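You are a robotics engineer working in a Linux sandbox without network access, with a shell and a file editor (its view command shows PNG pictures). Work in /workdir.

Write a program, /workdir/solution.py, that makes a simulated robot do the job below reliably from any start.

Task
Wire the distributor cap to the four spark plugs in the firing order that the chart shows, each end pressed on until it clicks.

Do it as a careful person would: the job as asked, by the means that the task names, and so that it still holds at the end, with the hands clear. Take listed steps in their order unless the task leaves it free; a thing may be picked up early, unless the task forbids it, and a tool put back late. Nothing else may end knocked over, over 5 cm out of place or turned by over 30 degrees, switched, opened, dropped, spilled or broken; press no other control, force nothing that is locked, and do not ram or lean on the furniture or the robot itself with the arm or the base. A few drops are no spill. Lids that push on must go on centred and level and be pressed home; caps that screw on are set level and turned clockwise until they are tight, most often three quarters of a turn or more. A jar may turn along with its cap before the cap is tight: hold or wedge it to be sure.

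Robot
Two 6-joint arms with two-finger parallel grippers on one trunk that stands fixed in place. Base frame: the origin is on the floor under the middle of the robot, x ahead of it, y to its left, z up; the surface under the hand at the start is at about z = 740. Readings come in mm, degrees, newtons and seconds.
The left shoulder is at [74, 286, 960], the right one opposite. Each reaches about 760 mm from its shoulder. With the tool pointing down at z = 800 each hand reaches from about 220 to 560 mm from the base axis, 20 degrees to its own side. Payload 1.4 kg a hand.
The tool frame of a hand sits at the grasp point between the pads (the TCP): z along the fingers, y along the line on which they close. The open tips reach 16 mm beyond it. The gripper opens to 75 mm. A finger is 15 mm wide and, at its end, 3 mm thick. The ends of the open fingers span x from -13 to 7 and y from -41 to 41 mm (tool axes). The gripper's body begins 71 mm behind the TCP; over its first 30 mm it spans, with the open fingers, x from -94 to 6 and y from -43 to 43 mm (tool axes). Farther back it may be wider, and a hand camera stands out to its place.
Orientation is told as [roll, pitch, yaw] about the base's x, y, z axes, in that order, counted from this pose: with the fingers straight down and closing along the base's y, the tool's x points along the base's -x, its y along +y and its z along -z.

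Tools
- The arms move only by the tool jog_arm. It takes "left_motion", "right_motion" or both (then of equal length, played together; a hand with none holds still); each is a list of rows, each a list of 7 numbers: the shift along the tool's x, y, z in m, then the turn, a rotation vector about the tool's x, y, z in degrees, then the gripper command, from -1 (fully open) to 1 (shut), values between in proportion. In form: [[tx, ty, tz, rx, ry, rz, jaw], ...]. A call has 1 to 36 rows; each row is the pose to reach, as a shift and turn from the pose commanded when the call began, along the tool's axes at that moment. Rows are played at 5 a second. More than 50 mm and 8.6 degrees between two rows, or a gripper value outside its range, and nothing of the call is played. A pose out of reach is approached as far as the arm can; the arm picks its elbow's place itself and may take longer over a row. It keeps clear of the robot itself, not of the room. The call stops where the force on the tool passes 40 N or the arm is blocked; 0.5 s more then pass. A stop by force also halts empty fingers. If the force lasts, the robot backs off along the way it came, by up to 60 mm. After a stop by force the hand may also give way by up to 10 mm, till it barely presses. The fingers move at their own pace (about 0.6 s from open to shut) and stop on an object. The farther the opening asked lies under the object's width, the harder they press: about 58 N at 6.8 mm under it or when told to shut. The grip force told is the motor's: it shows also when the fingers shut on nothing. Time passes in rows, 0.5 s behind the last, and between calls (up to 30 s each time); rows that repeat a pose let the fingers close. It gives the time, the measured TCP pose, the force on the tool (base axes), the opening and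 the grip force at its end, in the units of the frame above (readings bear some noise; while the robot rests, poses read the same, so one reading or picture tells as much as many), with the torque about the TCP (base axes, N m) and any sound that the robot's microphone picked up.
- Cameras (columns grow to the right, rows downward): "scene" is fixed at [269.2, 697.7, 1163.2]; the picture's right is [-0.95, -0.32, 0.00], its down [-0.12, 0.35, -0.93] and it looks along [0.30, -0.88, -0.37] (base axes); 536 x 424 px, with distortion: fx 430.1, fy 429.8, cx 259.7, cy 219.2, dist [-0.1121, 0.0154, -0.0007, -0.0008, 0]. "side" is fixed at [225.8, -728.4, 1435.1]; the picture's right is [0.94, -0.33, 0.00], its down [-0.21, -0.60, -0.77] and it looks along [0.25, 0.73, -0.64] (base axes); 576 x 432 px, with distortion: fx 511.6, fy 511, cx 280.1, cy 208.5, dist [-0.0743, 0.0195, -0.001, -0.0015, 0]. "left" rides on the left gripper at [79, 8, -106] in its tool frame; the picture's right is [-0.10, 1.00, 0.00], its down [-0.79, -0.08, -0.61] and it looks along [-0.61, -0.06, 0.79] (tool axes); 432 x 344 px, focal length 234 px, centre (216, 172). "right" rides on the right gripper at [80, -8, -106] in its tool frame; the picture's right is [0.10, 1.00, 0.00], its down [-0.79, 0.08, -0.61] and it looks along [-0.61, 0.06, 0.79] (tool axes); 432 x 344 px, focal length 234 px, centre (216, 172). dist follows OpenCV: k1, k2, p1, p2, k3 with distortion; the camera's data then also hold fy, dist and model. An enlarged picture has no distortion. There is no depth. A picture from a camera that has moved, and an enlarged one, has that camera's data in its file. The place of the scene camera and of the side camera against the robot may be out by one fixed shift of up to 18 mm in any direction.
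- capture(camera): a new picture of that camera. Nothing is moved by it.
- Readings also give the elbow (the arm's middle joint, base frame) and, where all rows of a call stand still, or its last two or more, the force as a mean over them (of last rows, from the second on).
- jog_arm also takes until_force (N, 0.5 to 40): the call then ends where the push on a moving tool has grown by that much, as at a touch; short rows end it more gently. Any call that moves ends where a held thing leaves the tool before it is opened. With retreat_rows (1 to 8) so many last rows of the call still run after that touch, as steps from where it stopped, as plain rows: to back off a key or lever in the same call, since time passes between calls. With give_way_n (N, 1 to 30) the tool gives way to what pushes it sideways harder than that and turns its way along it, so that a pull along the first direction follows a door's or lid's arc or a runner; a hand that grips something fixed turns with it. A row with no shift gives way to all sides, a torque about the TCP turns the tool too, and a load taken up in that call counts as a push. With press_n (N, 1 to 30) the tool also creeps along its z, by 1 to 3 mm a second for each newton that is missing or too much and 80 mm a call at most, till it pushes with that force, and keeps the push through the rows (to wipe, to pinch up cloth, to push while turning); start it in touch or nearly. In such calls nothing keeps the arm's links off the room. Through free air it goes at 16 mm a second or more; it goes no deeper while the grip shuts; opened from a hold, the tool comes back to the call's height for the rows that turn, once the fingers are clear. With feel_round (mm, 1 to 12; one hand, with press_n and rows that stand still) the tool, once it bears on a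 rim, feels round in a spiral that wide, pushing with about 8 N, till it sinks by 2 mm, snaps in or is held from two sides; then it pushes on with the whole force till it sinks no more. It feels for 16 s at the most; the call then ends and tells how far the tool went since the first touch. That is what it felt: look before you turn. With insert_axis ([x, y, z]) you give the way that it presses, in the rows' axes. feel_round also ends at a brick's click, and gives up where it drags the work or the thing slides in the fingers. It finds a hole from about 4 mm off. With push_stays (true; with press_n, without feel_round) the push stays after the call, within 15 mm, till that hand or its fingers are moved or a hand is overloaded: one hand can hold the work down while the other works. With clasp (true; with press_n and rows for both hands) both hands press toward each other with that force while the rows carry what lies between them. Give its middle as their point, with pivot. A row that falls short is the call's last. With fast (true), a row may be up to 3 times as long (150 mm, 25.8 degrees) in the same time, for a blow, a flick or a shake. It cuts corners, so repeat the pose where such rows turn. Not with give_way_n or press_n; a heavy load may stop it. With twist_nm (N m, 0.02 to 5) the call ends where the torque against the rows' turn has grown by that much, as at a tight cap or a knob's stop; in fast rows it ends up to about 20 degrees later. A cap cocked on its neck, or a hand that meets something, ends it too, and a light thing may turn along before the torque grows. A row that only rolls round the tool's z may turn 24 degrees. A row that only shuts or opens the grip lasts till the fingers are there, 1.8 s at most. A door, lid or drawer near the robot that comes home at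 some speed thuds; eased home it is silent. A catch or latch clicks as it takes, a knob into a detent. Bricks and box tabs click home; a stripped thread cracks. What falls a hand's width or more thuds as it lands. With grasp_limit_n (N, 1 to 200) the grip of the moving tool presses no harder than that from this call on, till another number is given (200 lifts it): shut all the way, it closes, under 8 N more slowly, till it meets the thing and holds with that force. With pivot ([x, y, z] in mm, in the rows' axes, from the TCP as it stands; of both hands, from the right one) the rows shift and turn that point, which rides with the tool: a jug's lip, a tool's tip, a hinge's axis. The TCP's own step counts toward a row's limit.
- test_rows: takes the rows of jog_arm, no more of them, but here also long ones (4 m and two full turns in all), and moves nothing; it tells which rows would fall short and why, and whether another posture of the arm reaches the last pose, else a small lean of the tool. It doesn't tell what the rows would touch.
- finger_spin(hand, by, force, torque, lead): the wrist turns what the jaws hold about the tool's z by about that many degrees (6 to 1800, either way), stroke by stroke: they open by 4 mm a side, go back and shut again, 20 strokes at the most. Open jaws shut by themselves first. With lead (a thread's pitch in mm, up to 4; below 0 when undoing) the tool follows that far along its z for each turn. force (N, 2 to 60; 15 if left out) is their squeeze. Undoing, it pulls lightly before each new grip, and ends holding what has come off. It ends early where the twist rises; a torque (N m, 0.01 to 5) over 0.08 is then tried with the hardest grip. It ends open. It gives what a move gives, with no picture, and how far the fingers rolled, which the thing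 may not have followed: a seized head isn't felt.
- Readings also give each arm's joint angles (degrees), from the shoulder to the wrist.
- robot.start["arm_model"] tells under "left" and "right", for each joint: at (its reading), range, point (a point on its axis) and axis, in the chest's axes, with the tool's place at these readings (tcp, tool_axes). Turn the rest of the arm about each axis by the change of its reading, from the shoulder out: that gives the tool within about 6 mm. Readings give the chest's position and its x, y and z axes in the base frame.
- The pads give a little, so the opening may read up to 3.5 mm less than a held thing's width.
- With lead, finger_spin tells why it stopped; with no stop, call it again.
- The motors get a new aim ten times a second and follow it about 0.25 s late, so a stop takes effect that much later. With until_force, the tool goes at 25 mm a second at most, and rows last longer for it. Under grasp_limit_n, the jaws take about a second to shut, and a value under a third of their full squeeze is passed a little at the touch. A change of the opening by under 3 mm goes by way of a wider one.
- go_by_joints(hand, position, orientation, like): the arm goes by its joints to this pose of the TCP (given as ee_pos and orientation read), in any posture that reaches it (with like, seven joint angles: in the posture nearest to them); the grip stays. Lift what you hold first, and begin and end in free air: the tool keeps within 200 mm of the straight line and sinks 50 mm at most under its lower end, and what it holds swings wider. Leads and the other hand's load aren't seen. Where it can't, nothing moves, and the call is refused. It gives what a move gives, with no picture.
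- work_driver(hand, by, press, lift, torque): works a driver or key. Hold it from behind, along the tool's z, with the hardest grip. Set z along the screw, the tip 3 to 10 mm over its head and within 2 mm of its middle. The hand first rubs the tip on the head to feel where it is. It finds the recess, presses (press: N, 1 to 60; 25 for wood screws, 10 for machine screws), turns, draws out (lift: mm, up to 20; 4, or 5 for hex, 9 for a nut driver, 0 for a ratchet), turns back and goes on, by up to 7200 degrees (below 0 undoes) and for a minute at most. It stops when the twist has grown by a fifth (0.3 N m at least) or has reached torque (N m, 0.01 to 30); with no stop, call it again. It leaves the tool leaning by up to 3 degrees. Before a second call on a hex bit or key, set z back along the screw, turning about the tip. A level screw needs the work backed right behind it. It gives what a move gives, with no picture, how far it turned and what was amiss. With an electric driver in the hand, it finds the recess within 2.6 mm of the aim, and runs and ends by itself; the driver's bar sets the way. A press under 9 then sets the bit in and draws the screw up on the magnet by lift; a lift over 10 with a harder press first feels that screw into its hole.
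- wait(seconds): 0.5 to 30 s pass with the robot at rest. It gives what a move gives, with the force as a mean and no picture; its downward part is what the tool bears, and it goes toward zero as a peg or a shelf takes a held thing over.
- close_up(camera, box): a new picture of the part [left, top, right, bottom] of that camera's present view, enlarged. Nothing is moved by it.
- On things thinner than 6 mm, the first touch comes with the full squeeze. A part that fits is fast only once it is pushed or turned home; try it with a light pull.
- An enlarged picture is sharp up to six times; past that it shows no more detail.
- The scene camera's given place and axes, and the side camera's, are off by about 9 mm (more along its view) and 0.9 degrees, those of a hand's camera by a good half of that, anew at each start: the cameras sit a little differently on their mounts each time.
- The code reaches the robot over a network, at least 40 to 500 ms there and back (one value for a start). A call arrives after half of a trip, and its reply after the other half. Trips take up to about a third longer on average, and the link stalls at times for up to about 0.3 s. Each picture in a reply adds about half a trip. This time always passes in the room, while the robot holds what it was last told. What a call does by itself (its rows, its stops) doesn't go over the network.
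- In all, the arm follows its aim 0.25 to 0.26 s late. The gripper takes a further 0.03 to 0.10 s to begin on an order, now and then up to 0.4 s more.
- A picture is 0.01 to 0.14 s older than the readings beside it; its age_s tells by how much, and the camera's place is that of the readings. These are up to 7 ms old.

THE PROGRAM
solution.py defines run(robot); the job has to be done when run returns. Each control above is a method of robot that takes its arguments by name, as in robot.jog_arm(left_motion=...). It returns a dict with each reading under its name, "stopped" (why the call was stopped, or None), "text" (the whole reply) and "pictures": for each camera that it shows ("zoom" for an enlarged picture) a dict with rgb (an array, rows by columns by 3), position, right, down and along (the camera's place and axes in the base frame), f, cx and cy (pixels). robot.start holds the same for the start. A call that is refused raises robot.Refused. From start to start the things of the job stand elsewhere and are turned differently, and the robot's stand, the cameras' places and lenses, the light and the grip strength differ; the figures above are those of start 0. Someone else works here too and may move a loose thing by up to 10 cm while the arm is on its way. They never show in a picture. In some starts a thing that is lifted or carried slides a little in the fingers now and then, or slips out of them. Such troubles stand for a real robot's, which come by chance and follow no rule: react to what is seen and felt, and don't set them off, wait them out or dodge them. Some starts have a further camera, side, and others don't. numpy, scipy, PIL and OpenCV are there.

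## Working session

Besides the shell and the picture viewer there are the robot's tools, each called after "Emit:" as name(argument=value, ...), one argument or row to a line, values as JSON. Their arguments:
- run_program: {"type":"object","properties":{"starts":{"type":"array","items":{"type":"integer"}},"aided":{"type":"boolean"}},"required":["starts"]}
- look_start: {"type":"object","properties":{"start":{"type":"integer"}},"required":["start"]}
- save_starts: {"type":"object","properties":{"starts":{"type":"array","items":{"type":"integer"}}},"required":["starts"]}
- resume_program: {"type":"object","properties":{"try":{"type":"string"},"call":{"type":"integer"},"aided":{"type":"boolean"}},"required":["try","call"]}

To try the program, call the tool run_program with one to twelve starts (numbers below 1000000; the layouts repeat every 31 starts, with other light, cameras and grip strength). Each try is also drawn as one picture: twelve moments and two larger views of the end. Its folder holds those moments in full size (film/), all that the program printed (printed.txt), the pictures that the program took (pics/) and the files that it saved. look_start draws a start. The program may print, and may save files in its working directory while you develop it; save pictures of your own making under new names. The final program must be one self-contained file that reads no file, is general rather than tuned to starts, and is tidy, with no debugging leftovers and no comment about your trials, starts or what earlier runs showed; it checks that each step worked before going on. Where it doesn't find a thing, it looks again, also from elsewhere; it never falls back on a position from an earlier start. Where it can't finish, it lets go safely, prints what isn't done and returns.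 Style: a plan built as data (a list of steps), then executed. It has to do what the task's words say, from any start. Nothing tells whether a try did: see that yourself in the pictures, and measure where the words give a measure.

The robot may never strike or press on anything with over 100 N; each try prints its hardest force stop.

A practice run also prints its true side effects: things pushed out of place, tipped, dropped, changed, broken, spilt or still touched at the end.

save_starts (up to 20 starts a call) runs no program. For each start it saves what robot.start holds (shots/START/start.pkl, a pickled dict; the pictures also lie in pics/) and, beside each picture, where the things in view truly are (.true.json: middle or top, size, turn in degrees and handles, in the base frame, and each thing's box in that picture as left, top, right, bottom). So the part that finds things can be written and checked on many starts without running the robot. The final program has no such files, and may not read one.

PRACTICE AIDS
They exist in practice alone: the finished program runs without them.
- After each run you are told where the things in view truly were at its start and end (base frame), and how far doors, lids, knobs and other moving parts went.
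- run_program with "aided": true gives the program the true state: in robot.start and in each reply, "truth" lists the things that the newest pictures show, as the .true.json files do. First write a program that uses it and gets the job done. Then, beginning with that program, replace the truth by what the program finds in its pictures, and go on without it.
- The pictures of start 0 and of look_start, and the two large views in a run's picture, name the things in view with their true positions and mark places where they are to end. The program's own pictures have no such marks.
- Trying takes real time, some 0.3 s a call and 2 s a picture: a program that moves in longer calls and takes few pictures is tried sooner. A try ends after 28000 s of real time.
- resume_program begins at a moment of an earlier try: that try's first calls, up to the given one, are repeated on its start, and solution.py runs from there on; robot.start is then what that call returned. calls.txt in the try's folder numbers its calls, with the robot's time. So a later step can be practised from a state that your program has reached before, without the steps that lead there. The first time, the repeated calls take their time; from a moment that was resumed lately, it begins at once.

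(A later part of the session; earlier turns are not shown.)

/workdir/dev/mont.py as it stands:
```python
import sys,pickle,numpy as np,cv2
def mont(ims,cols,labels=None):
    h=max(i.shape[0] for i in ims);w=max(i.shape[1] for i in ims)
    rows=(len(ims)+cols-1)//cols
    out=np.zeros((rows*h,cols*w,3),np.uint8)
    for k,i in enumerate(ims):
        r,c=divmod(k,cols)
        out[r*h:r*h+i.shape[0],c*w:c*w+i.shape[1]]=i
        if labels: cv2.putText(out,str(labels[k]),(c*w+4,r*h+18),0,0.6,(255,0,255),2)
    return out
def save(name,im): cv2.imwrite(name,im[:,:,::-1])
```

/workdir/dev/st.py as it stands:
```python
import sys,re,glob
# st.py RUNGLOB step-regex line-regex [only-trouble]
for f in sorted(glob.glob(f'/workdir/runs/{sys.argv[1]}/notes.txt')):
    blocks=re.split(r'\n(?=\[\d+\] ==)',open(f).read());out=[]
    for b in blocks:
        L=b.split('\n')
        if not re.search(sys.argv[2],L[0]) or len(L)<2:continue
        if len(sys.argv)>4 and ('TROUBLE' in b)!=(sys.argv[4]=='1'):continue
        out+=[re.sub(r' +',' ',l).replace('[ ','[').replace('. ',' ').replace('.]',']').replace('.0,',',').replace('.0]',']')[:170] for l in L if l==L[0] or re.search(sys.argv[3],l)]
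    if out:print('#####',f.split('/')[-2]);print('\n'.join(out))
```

```bash
cd /workdir; export OMP_NUM_THREADS=1; ls runs | tail -30; python3 dev/st.py '021_start11' 'share|recover' '.' | tail -150
```

```text
016_start21
017_start0
017_start1
017_start12
017_start14
017_start19
017_start2
017_start21
017_start24
017_start3
017_start5
017_start7
017_start8
018_start0
018_start7
019_start11
020_start0
020_start1
020_start11
020_start12
020_start15
020_start2
020_start24
020_start3
020_start5
020_start7
020_start8
020_start9
021_start0
021_start11
[443] minimise [-284 86 281 80 -42 -37 76] cost 37.05 -> 9.96 0.6s
[445] expect [221.2 -2.4 851.9] [0.19, -0.43, 0.88] true [('b', [163, 20, 1020], 79)]
[446] locate find_hanging_end 0.87 step [-1.8 0.7 2.5 2.1 -5.9 -0 ] at [214.8 -2.2 849.2] axis [0.27, -0.34, 0.9]
[447] found [214.8 -2.2 849.2] [0.27, -0.44, 0.85]
[447] minimise [-276 136 274 84 -40 -34 72] cost 12.75 -> 6.26 0.5s
[449] expect [224.5 46.8 833.5] [0.3, -0.45, 0.84] true [('b', [175, 67, 1010], 82)]
[450] locate find_hanging_end 0.88 step [0.1 2.5 5.5 3.5 4.1 -0 ] at [224.6 50.1 834.8] axis [0.25, -0.01, 0.97]
[451] found [224.6 50.1 834.8] [0.33, -0.44, 0.84]
[451] minimise [-272 151 264 87 -39 -35 69] cost 4.94 -> 1.38 0.5s
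[453] locate look_closely 0.81 step [-0.5 -0.7 1.7 0.3 -2.7 -0 ] at [224.4 49.2 836.5] axis [0.3, -0.41, 0.86]
[455] locate look_closely 0.69 step [1.1 -0.8 1 -2 -1.8 0 ] at [224.7 47.5 836.8] axis [0.31, -0.37, 0.88]
[457] locate look_closely 0.65 step [-3.8 2.5 1.1 0.2 1.7 -0 ] at [224.7 51.3 839.6] axis [0.33, -0.39, 0.86]
[459] locate look_closely 0.83 step [-2.2 18 4.7 3.1 3.7 -0 ] at [225.1 49.5 839.5] axis [0.24, -0.01, 0.97]
[461] locate look_closely 0.31 step [5.7 -13 1.6 0.4 -0.6 -0 ] at [230.5 36.2 839.7] axis [0.23, -0.02, 0.97]
[462] TROUBLE share (2,) the orange end is not seen well from close by
[462] == recover () t 735.0
[464] !! short ('10', 'the arm would meet the other arm', '25.0') {'left_motion': 12, 'right_motion': 12}
[464] == share (2,) t 741.3
[464] minimise [-252 6 327 33 100 -184 68] cost 23281.83 -> 1.63 0.8s
[466] expect [230 -0.9 1009 ] [0.05, 0.34, 0.94] true [('b', [195, -57, 1068], 34), ('o', [158, 19, 978], 6)]
[467] locate find_hanging_end 0.74 step [-11.1 -28.9 -7 -0.8 -6.8 0 ] at [152.8 2.4 974.7] axis [-0.02, -0.02, 1]
[468] locate find_hanging_end 0.74 step [-14 4.7 6.2 2.1 0.4 -0 ] at [149.8 42.1 961.5] axis [-0.24, 0.39, 0.89]
[468] tri [158.5 23.6 971 ] [-0.05, -0.1, 0.99] tilt 7 miss 15.0
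[468] found [158.5 23.6 971 ] [-0.05, -0.1, 0.99]
[468] minimise [-239 6 324 37 93 -185 68] cost 79.74 -> 1.32 0.5s
[470] expect [176.3 26.6 962.6] [-0.06, -0.08, 0.99] true [('b', [209, -61, 1064], 37), ('o', [179, 18, 968], 7)]
[471] locate find_hanging_end 0.72 step [2 25.6 6.1 0.3 -2.7 -0 ] at [171.4 -8.1 960.2] axis [-0.05, -0.01, 1]
[472] locate find_hanging_end 0.67 step [-11.5 1.6 6.7 5.1 -0.8 -0 ] at [173.3 43.7 950.1] axis [-0.15, 0.42, 0.9]
[472] tri [174.3 27.2 964.1] [-0.05, 0.03, 1] tilt 3 miss 16.5
[472] found [174.3 27.2 964.1] [-0.05, 0.03, 1]
[472] minimise [-234 7 316 40 91 -185 68] cost 1.27 -> 1.06 0.6s
[474] locate look_closely 0.86 step [-4.5 5.4 -3.1 -0.7 0.7 0 ] at [174.5 20.1 961.3] axis [-0.07, 0.03, 1]
[476] locate look_closely 0.74 step [-0.5 8.6 -0.3 0.3 3.3 -0 ] at [170.7 12.4 960.9] axis [-0.11, 0.07, 0.99]
[478] locate look_closely 0.5 step [-11.1 11.1 14.2 1.5 2.4 -0 ] at [172.4 -2 976.4] axis [-0.13, 0.11, 0.98]
[480] locate look_closely 0.32 step [1.5 14.1 8.2 -0.1 -6.8 0 ] at [164.8 -14.4 980.3] axis [-0.05, 0, 1]
[482] locate look_closely 0.47 step [-1.8 13.2 12 2.1 -0.5 0 ] at [163.4 -11.8 988.5] axis [-0.1, 0.13, 0.99]
[484] locate look_closely 0.31 step [0.6 1.4 -2.6 2.9 -2.1 -0 ] at [159 -32.3 994.1] axis [-0.05, 0.41, 0.91]
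[484] TROUBLE share (2,) the orange end is not seen well from close by
[484] == recover () t 769.2
[486] minimise [-13 -17 -7 -2 5 2 1 -1 1 2 1 -1] cost 30.62 -> 0.15 1.4s
[507] == share (2,) t 813.2
[507] minimise [-200 134 252 49 50 -130 69] cost 271.14 -> 0.32 0.8s
[507] minimise [13 -5 -13 -7 0 -1 0 1 3 0 -3 2] cost 76.41 -> 0.12 1.4s
[509] expect [316.3 88.6 905 ] [0.32, 0.25, 0.91] true [('b', [254, 63, 985], 48)]
[510] locate find_hanging_end 0.71 step [0.1 21 1.1 0.1 3.5 0 ] at [252.6 157.4 872.8] axis [0.06, -0, 1]
[511] locate find_hanging_end 0.77 step [-24.4 -2.4 13.6 -2 0.3 0 ] at [258.1 160.8 876.9] axis [0.21, 0.37, 0.9]
[511] tri [253.2 163.5 872.7] [0.07, 0.08, 0.99] tilt 6 miss 8.5
[511] found [253.2 163.5 872.7] [0.07, 0.08, 0.99]
[511] minimise [-194 113 258 48 42 -112 66] cost 257.77 -> 0.48 0.5s
[513] expect [269.5 147.8 876.9] [0.09, 0.07, 0.99] true [('b', [252, 50, 991], 48)]
[515] locate find_hanging_end 0.98 step [7.1 11.9 -8.9 -1.3 3.9 0 ] at [268.2 138.6 891.8] axis [0.07, 0.02, 1]
[515] found [268.2 138.6 891.8] [0.24, 0.29, 0.93]
[515] minimise [-193 109 260 49 34 -104 68] cost 22.89 -> 0.29 0.5s
[517] locate look_closely 0.65 step [-5.5 1.1 -12.7 -5.6 -10.9 0 ] at [261 131.8 882.1] axis [0.04, 0.21, 0.98]
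[519] locate look_closely 0.37 step [-2.4 -4 1.5 2.7 0.3 0 ] at [264.3 128.8 884.1] axis [0.09, 0.2, 0.97]
[520] TROUBLE share (2,) the orange end is not seen well from close by
[522] == share (2,) t 842.2
[522] minimise [-285 139 194 69 5 -91 69] cost 1769.84 -> 7.28 0.8s
[524] expect [234.2 41.6 813.6] [0.49, -0.06, 0.87] true [('b', [172, 72, 933], 67)]
[525] locate find_hanging_end 0.9 step [-10 10 0.8 0.8 -9.2 -0.1] at [223.5 121.2 793.3] axis [0.16, -0.25, 0.96]
[526] locate find_hanging_end 0.58 step [-14.2 -2.4 13.7 0.6 2.3 0 ] at [240.7 138.7 765.8] axis [0.45, 0.07, 0.89]
[526] tri [224.1 131.4 795.5] [0.17, -0.03, 0.99] tilt 10 miss 14.1
[526] found [224.1 131.4 795.5] [0.17, -0.03, 0.99]
[526] minimise [-269 131 204 69 -15 -64 67] cost 68.98 -> 1.85 0.5s
[528] expect [248 101.8 796.3] [0.15, -0.08, 0.98] true [('b', [179, 64, 935], 67)]
[529] locate find_hanging_end 0.9 step [-1.7 -5.9 1.8 1.1 -1.4 0 ] at [243.2 94.4 793.2] axis [0.15, 0, 0.99]
[530] locate find_hanging_end 0.61 step [-6.2 -1.9 7.8 2.3 0.4 -0 ] at [282.2 102.2 735.3] axis [0.42, -0.1, 0.9]
[530] tri [242.9 98.3 793.9] [0.16, -0.1, 0.98] tilt 11 miss 30.7
[530] found [243.2 94.4 793.2] [0.18, -0.26, 0.95]
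[530] minimise [-261 130 208 69 -19 -49 67] cost 1.38 -> 0.54 0.5s
[532] locate look_closely 0.96 step [0.9 -1.4 -0.8 -4.2 -1.3 0 ] at [242.5 93.1 792.2] axis [0.22, -0.2, 0.95]
[534] locate look_closely 0.67 step [2.9 -0.4 3 -2.4 -3 0 ] at [245 90.5 794.2] axis [0.21, -0.14, 0.97]
[536] locate look_closely 0.51 step [11.6 -6.8 4.6 -1.5 -2.3 -0 ] at [252 78.2 795.6] axis [0.19, -0.09, 0.98]
[538] locate look_closely 0.43 step [-6.2 2.5 1.3 6.1 -3.6 0 ] at [251.3 80.4 796.8] axis [0.3, -0.36, 0.88]
[540] locate look_closely 0.57 step [-9.6 9.3 -0.4 -1.2 -1.4 -0 ] at [247.3 90.6 797.3] axis [0.18, -0.06, 0.98]
[543] locate look_closely 0.45 step [6.2 -5.9 0.5 -0.1 -0.4 0 ] at [251.3 83.1 796.6] axis [0.17, -0.06, 0.98]
[545] locate look_closely 0.46 step [-11.3 5.2 0.5 7 -2.9 0 ] at [250.6 85.3 797.9] axis [0.29, -0.38, 0.88]
[545] TROUBLE share (2,) the orange end is not seen well from close by
[545] == recover () t 869.5
[547] !! short ('8', 'the arm would meet the other arm', '24.0') {'left_motion': 14, 'right_motion': 14}
[547] == share (2,) t 875.6
[547] minimise [-248 59 337 37 90 -159 69] cost 22065.51 -> 0.72 0.7s
[547] minimise [4 1 2 -3 -1 2 2 2 -0 -2 2 -1] cost 1.0 -> 0.01 1.4s
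[549] expect [239.5 49.1 1014.7] [0.1, 0.35, 0.93] true [('b', [200, -5, 1076], 36), ('o', [135, 60, 995], 8)]
[550] locate find_hanging_end 0.71 step [-0 -1.4 2.5 -2.6 -3.6 -0 ] at [163.8 55.3 984.3] axis [-0.06, 0.05, 1]
[551] locate find_hanging_end 0.97 step [1.2 -5.1 9.4 0 3.1 -0 ] at [148.3 56.9 1001.6] axis [0.05, -0, 1]
[551] tri [163.2 71.9 981.5] [-0.06, 0.35, 0.93] tilt 21 miss 29.8
[551] found [148.3 56.9 1001.6] [-0.03, 0.32, 0.95]
[551] minimise [-228 29 344 35 80 -162 67] cost 2732.95 -> 1.33 0.5s
[553] expect [177.2 29.5 1010.1] [0.02, 0.31, 0.95] true [('b', [218, -38, 1083], 34), ('o', [180, 36, 1002], 3)]
[554] locate find_hanging_end 0.47 step [20.2 0.8 4.4 4.1 -0.9 -0 ] at [181.7 13.3 997.8] axis [0.01, 0.41, 0.91]
[555] locate find_hanging_end 0.94 step [0.4 -14.8 15.7 -1.8 1.2 -0 ] at [179 36.3 1005.8] axis [0.02, 0.03, 1]
[555] tri [175.6 60.2 988.6] [0.01, 0.27, 0.96] tilt 16 miss 19.5
[555] found [175.6 60.2 988.6] [0.01, 0.27, 0.96]
[555] minimise [-214 13 347 34 80 -158 66] cost 173.9 -> 0.97 0.5s
[557] expect [192.9 46.8 991.3] [0.02, 0.27, 0.96] true [('b', [234, -51, 1085], 33), ('o', [197, 24, 1005], 2)]
[558] locate find_hanging_end 0.74 step [22.1 1.6 6.8 2.7 -1 -0 ] at [197.8 10.3 998.8] axis [-0.03, 0.41, 0.91]
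[559] locate find_hanging_end 0.94 step [-0.4 4.2 2 -2 1 0 ] at [195.9 24.2 1007.1] axis [0.02, 0.03, 1]
[559] tri [191.2 44.3 992 ] [-0, 0.26, 0.97] tilt 15 miss 17.2
[559] found [191.2 44.3 992 ] [-0, 0.26, 0.97]
[559] minimise [-208 8 348 34 79 -159 67] cost 0.9 -> 0.77 0.5s
[561] locate look_closely 0.72 step [-21.3 -4.8 -1.9 0.3 -2 0 ] at [195.2 23.2 995.8] axis [0, 0.23, 0.97]
[563] locate look_closely 0.57 step [-5.4 -1.2 1.1 -1 1.2 -0 ] at [196.1 18.1 998.2] axis [-0.01, 0.25, 0.97]
[565] locate look_closely 0.62 step [17.1 1.8 4.5 0.8 -2.3 -0 ] at [195.7 20.4 998.2] axis [-0.04, 0.38, 0.92]
[567] locate look_closely 0.48 step [-2.7 0.2 1.9 0.2 0.2 0 ] at [195.6 18.6 1001 ] axis [-0.04, 0.39, 0.92]
[569] locate look_closely 0.66 step [-1.7 1.7 1 -2.7 1.4 0 ] at [194.9 23.1 1000.3] axis [0.03, 0.05, 1]
[571] locate look_closely 0.52 step [-15.6 -13.5 5.6 -0.1 1.9 0 ] at [196.5 2.8 1006.9] axis [0.04, 0.07, 1]
[573] locate look_closely 0.45 step [12.6 1.4 -0.8 1.5 -1.1 -0 ] at [197.5 0.8 1007.3] axis [-0.03, 0.4, 0.91]
[575] locate look_closely 0.5 step [-12.6 -16.9 19.4 -2.5 0.1 -0 ] at [203.6 -15.8 1027.4] axis [0.01, 0.1, 0.99]
[577] locate look_closely 0.48 step [2.9 1.5 -4.6 1.1 -1.3 -0 ] at [203.9 -24.3 1030.1] axis [-0.04, 0.4, 0.92]
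[577] TROUBLE share (2,) the orange end is not seen well from close by
[579] == share (2,) t 920.0
[579] minimise [-191 117 278 42 66 -126 69] cost 378.04 -> 0.68 0.7s
[579] minimise [2 -4 -1 -2 -3 -1 1 0 -1 3 0 1] cost 5.84 -> 0.01 1.3s
[581] expect [312.1 86.8 947.9] [0.24, 0.3, 0.92] true [('b', [257, 48, 1018], 41), ('o', [241, 134, 929], 4)]
[582] locate find_hanging_end 0.64 step [5.6 14.1 1.8 -2 -3.6 0 ] at [237.2 130.2 920 ] axis [0.06, 0.08, 0.99]
[583] locate find_hanging_end 0.9 step [1 3.8 2.4 -1.9 2.4 0 ] at [235.8 140.6 932.2] axis [0.04, 0.03, 1]
[583] tri [232.2 152 919.2] [0.05, 0.11, 0.99] tilt 7 miss 15.2
[583] found [232.2 152 919.2] [0.05, 0.11, 0.99]
[583] minimise [-186 102 288 40 52 -114 67] cost 210.15 -> 0.55 0.5s
[585] expect [260 143.5 926.7] [0.07, 0.09, 0.99] true [('b', [261, 39, 1022], 40), ('o', [263, 123, 932], 4)]
[586] locate find_hanging_end 0.87 step [-13.7 -0 -4.1 -3.8 -0.7 0 ] at [253 123.3 923.3] axis [0.24, -0.34, 0.91]
[587] locate find_hanging_end 0.75 step [-6.5 -2.7 5.9 -0.9 1.1 0 ] at [272.3 156.9 907.1] axis [0.22, 0.38, 0.9]
[587] tri [251.9 126 923.4] [0.08, 0.05, 1] tilt 6 miss 26.3
[587] found [253 123.3 923.3] [0.05, 0.13, 0.99]
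[587] minimise [-183 101 294 39 44 -108 67] cost 1.51 -> 0.32 0.5s
[589] locate look_closely 0.83 step [-1.5 -4.1 -0.6 1.4 -2.2 0 ] at [256.3 120.2 923 ] axis [0.05, 0.09, 0.99]
[591] locate look_closely 0.55 step [-0.8 -3.8 0.1 2.6 -1.5 0 ] at [258.8 117.4 923.2] axis [0.08, 0.04, 1]
[594] locate look_closely 0.38 step [-2.8 -11.2 -0.8 -0.7 1.7 0 ] at [261.2 106.1 922.6] axis [0.1, 0.07, 0.99]
[595] TROUBLE share (2,) the orange end is not seen well from close by
[597] == share (2,) t 949.8
[597] minimise [-307 87 286 74 -41 -59 81] cost 3436.61 -> 27.42 0.6s
[597] minimise [3 -6 -7 -1 1 -1 -1 0 2 3 -0 -1] cost 2.59 -> 0.03 1.3s
[599] expect [165.2 -49.6 893.1] [0.32, -0.41, 0.86] true [('b', [143, 22, 1024], 71)]
[600] locate find_hanging_end 1.0 step [0.3 8.6 7.4 -1 -1 -0 ] at [215.1 20.1 880.8] axis [0.16, -0.01, 0.99]
[601] locate find_hanging_end 0.5 step [0.2 2 -5.2 0.3 -0.7 -0 ] at [273.7 6 781.2] axis [-0.1, -0.11, 0.99]
[601] found [215.1 20.1 880.8] [0.13, -0.41, 0.9]
[601] minimise [-294 80 275 76 -43 -33 78] cost 24.39 -> 11.05 0.5s
[603] expect [226.5 10.4 862.9] [0.12, -0.42, 0.9] true [('b', [154, 14, 1010], 73)]
[604] locate find_hanging_end 0.9 step [-0.6 -1.3 4 4.6 -3.5 0 ] at [222.1 8.4 858.4] axis [0.12, -0.06, 0.99]
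[605] locate find_hanging_end 0.83 step [-10.4 0.5 13.8 0.5 -2.1 0 ] at [251.8 4.8 803.7] axis [0.3, -0.24, 0.92]
[605] tri [221.5 12.5 859.9] [0.14, -0.16, 0.98] tilt 12 miss 28.0
[605] found [222.1 8.4 858.4] [0.19, -0.45, 0.87]
[605] minimise [-293 76 276 79 -43 -32 74] cost 11.09 -> 7.29 0.5s
[607] locate look_closely 0.52 step [1 0.5 1 -1.9 -1.2 0 ] at [223.2 7.4 858.8] axis [0.21, -0.42, 0.88]
[609] locate look_closely 0.74 step [-1.5 -0.6 3.5 1.4 -2.9 -0 ] at [222.8 8.5 859 ] axis [0.19, -0.36, 0.91]
[611] locate look_closely 0.68 step [-2.5 0.5 1.4 0 0.4 0 ] at [222.4 10.2 861.3] axis [0.2, -0.36, 0.91]
[613] locate look_closely 0.47 step [14.9 -3.1 6.2 -0.1 -1.2 0 ] at [227.6 -5.3 860.8] axis [0.19, -0.35, 0.92]
[615] locate look_closely 0.42 step [-18.6 -0 -15.3 2.9 -0.6 -0 ] at [229.3 -12.2 858.4] axis [-0.03, 0.41, 0.91]
[615] TROUBLE share (2,) the orange end is not seen well from close by
```

```bash
cd /workdir; cat dev/dbg.py dev/dm.py dev/raw.py; for r in runs/020_*; do echo $r; cat $r/printed.txt | cut -c1-150; done
```

```text
import sys,pickle,time,copy;sys.path.insert(0,'/workdir/dev')
from sol import *
import sol
from mont import mont,save
np.set_printoptions(suppress=True,precision=1,linewidth=200)
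def pack(r):
    r=dict(r)
    if r.get('pictures'): r['pictures']={k:{**p,'rgb':cv2.imencode('.png',p['rgb'])[1]} for k,p in r['pictures'].items()}
    return r
def unpack(r):
    r=dict(r)
    if r.get('pictures'): r['pictures']={k:{**p,'rgb':p['rgb'] if p['rgb'].ndim==3 else cv2.imdecode(p['rgb'],1)} for k,p in r['pictures'].items()}
    return r
def load(run): return [(n,k,unpack(r)) for n,k,r in pickle.load(open(f'/workdir/runs/{run}/log.pkl','rb'))]
_f=None
def note(*a):
    global _f
    if _f is None:_f=open('notes.txt','w')
    print(*a,file=_f,flush=True)
def image(view,sc=2): return cv2.resize(np.clip(view.rgb,0,255).astype(np.uint8),None,fx=sc,fy=sc,interpolation=cv2.INTER_CUBIC)
def overlay(im,view,shape,pose,sc=2,reach=3):
    p,n,k=shape.outline(view,pose)
    if len(p):
        w=place(pose,p);o,wt=match_edges(view,w,n,k,reach)
        for u,a,b in zip(view.project(w),o,wt):
            cv2.circle(im,tuple(int(round(x*4)) for x in (u+.5)*sc-.5),4,(0,255,0) if b>.5 and abs(a)<1.2 else (255,0,255),-1,shift=2)
    return im
def draw(view,shape,pose,sc=2): return overlay(image(view,sc),view,shape,pose,sc)
def truth_end(t):
    a=np.radians(t['yaw']+90);return end_pose(np.array(t['centre'],float),np.array([np.cos(a),np.sin(a),0]))
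class Tap:
    """records every call; answers the first n calls from an earlier log"""
    def __init__(s,robot,run=None,n=0):
        s.old=load(run)[:n+1] if run else [('start',{},robot.start)]
        s._r=robot;s.start=s.old[0][2];s.Refused=getattr(robot,'Refused',KeyError);s.log=[s.old[0]]
    def __getattr__(s,name):
        def g(**kw):
            k=len(s.log)
            if k<len(s.old):
                assert s.old[k][0]==name,(k,name,s.old[k][0])
                r=s.old[k][2]
            else:
                if s._r is None: raise StopIteration
                r=getattr(s._r,name)(**kw)
            s.log.append((name,kw,r));return r
        return g
    def dump(s): pickle.dump([(n,k,pack(r)) for n,k,r in s.log],open('log.pkl','wb'))
def cases(run):
    L=load(run)
    for c in pickle.load(open(f'/workdir/runs/{run}/cases.pkl','rb')):
        c['calls']=[v[0] for v in c['views']];c['hand']=c['views'][0][1];c['truth']=L[c['calls'][0]][2].get('truth',[]);c['run']=run
        c['views']=[View(list(L[k][2]['pictures'].values())[0],p,b) for k,h,p,b in c['views']]
        yield c
import sys,glob,os,re;sys.path.insert(0,'/workdir/dev')
from mont import *
# dm.py RUN cols scale regex [a-b]
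run=sorted(glob.glob(f'/workdir/runs/{sys.argv[1]}'))[-1];cols=int(sys.argv[2]);sc=float(sys.argv[3])
fs=[f for f in sorted(glob.glob(run+'/d*.jpg')) if re.search(sys.argv[4],os.path.basename(f))]
if len(sys.argv)>5:
    sel=set()
    for a in sys.argv[5:]:
        x,_,y=a.partition('-');sel|=set(range(int(x),int(y or x)+1))
    fs=[f for f in fs if int(os.path.basename(f)[1:4]) in sel]
ims=[cv2.imread(f)[:,:,::-1] for f in fs]
ims=[cv2.resize(i,(int(432*sc),int(i.shape[0]*432*sc/i.shape[1])),interpolation=cv2.INTER_AREA if 432*sc<=i.shape[1] else cv2.INTER_CUBIC) for i in ims]
save('/workdir/view/a.png',mont(ims,cols,[os.path.basename(f)[1:4]+os.path.basename(f)[8:-4][:9] for f in fs]))
import sys;sys.path.insert(0,'/workdir/dev')
from dbg import *
import glob
# raw.py cols scale RUN:k,k ...
ims=[];lab=[]
for a in sys.argv[3:]:
    run,ks=a.split(':');run=sorted(glob.glob('/workdir/runs/'+run))[-1].split('/')[-1];L=pickle.load(open(f'/workdir/runs/{run}/log.pkl','rb'))
    for k in ks.split(','):
        x,_,y=k.partition('-')
        for j in range(int(x),int(y or x)+1):
            if L[j][0]=='jog_arm':continue
            for nm,p in unpack(L[j][2]).get('pictures',{}).items():
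                sc=float(sys.argv[2]);im=p['rgb'];ims.append(cv2.resize(im,(int(432*sc),int(344*sc)),interpolation=cv2.INTER_CUBIC if sc>1 else cv2.INTER_AREA));lab.append(f'{run.split("start")[1]}:{j} {nm}')
save('/workdir/view/a.png',mont(ims,int(sys.argv[1]),lab))
runs/020_start0
enter 2 orange: the board was not recognised from close by
press 2 orange: the orange end did not click
line_up 2 orange: the orange end is not seen in the left hand
line_up 2 orange: the orange end is not seen in the left hand
line_up 2 orange: the orange end is not seen in the left hand
line_up 2 orange: the orange end is not seen in the left hand
line_up 2 orange: the orange end is not seen in the left hand
line_up 2 orange: the orange end is not seen in the left hand
line_up 2 orange: the orange end is not seen in the left hand
Not wired: cylinder 2
runs/020_start1
let_go 2: stopped in row 3 (left hand): the force on the tool passed its limit at 52 N (the readings are from after the stop); the commanded pose is n
All four leads are on.
runs/020_start11
share 2: the orange end is not seen well from close by
press 2 orange: the orange end did not click
press 2 orange: the orange end did not click
press 2 orange: the orange end did not click
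press 2 orange: the orange end did not click
press 2 orange: the orange end did not click
enter 2 orange: the orange end did not find its post
press 2 orange: the orange end did not click
press 2 orange: the orange end did not click
Not wired: cylinder 2
runs/020_start12
share 3: the orange end is not seen well from close by
share 3: the orange end is not seen well from close by
share 3: the orange end is not seen well from close by
share 3: the orange end is not seen well from close by
share 3: the orange end is not seen well from close by
share 3: the orange end is not seen well from close by
share 3: the orange end is not seen well from close by
share 3: the orange end is not seen well from close by
share 3: the orange end is not seen well from close by
Not wired: cylinder 3, 4, 2
runs/020_start15
pick_up 4: stopped in row 11 (left hand): the held thing left the tool; the commanded pose is now the measured one
enter 2 orange: the orange end is not seen in the left hand
enter 2 orange: the orange end is not seen in the left hand
enter 2 orange: the orange end is not seen in the left hand
enter 2 orange: the arm would meet the robot's body
enter 2 orange: the arm would meet the robot's body
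enter 2 orange: the arm would meet the robot's body
enter 2 orange: the arm would meet the robot's body
enter 2 orange: the arm would meet the robot's body
enter 2 orange: the arm would meet the robot's body
Not wired: cylinder 2
runs/020_start2
enter 4 black: the board was not recognised from close by
enter 4 black: the board was not recognised from close by
All four leads are on.
runs/020_start24
pick_up 4: stopped in row 1 (left hand): the held thing left the tool; the commanded pose is now the measured one
enter 4 orange: the orange end did not find its post
share 4: the hanging orange end was not seen
share 4: the hanging orange end was not seen
share 4: the hanging orange end was not seen
share 4: the hanging orange end was not seen
share 4: the hanging orange end was not seen
share 4: the hanging orange end was not seen
share 4: the hanging orange end was not seen
Not wired: cylinder 4, 2
runs/020_start3
enter 2 orange: the arm would meet the robot's body
press 2 orange: the orange end did not click
press 2 orange: the orange end did not click
line_up 2 orange: the orange end is not seen in the left hand
line_up 2 orange: the orange end is not seen in the left hand
line_up 2 orange: the orange end is not seen in the left hand
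line_up 2 orange: the orange end is not seen in the left hand
line_up 2 orange: the orange end is not seen in the left hand
line_up 2 orange: the orange end is not seen in the left hand
Not wired: cylinder 2
runs/020_start5
enter 3 black: the board was not recognised from close by
enter 3 black: the board was not recognised from close by
enter 3 black: the board was not recognised from close by
enter 3 black: the board was not recognised from close by
enter 3 black: the board was not recognised from close by
enter 3 black: the board was not recognised from close by
line_up 3 black: the black end sits badly in the left hand
enter 2 orange: the orange end did not find its post
line_up 2 orange: the orange end is not seen in the left hand
All four leads are on.
runs/020_start7
pick_up 1: stopped in row 1 (left hand): the held thing left the tool; the commanded pose is now the measured one
All four leads are on.
runs/020_start8
All four leads are on.
runs/020_start9
enter 3 black: the black end did not find its post
press 3 black: the black end did not click
enter 3 black: the black end did not find its post
enter 3 black: the black end did not find its post
enter 3 black: the black end did not find its post
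enter 3 black: the black end did not find its post
enter 3 black: the black end did not find its post
enter 3 black: the black end did not find its post
enter 3 black: the black end did not find its post
Not wired: cylinder 3, 4, 2
```

```bash
cd /workdir; export OMP_NUM_THREADS=1; python3 dev/raw.py 5 0.85 '021_start11:586-595,514-520,471-484'
```

```text
(no output)
```

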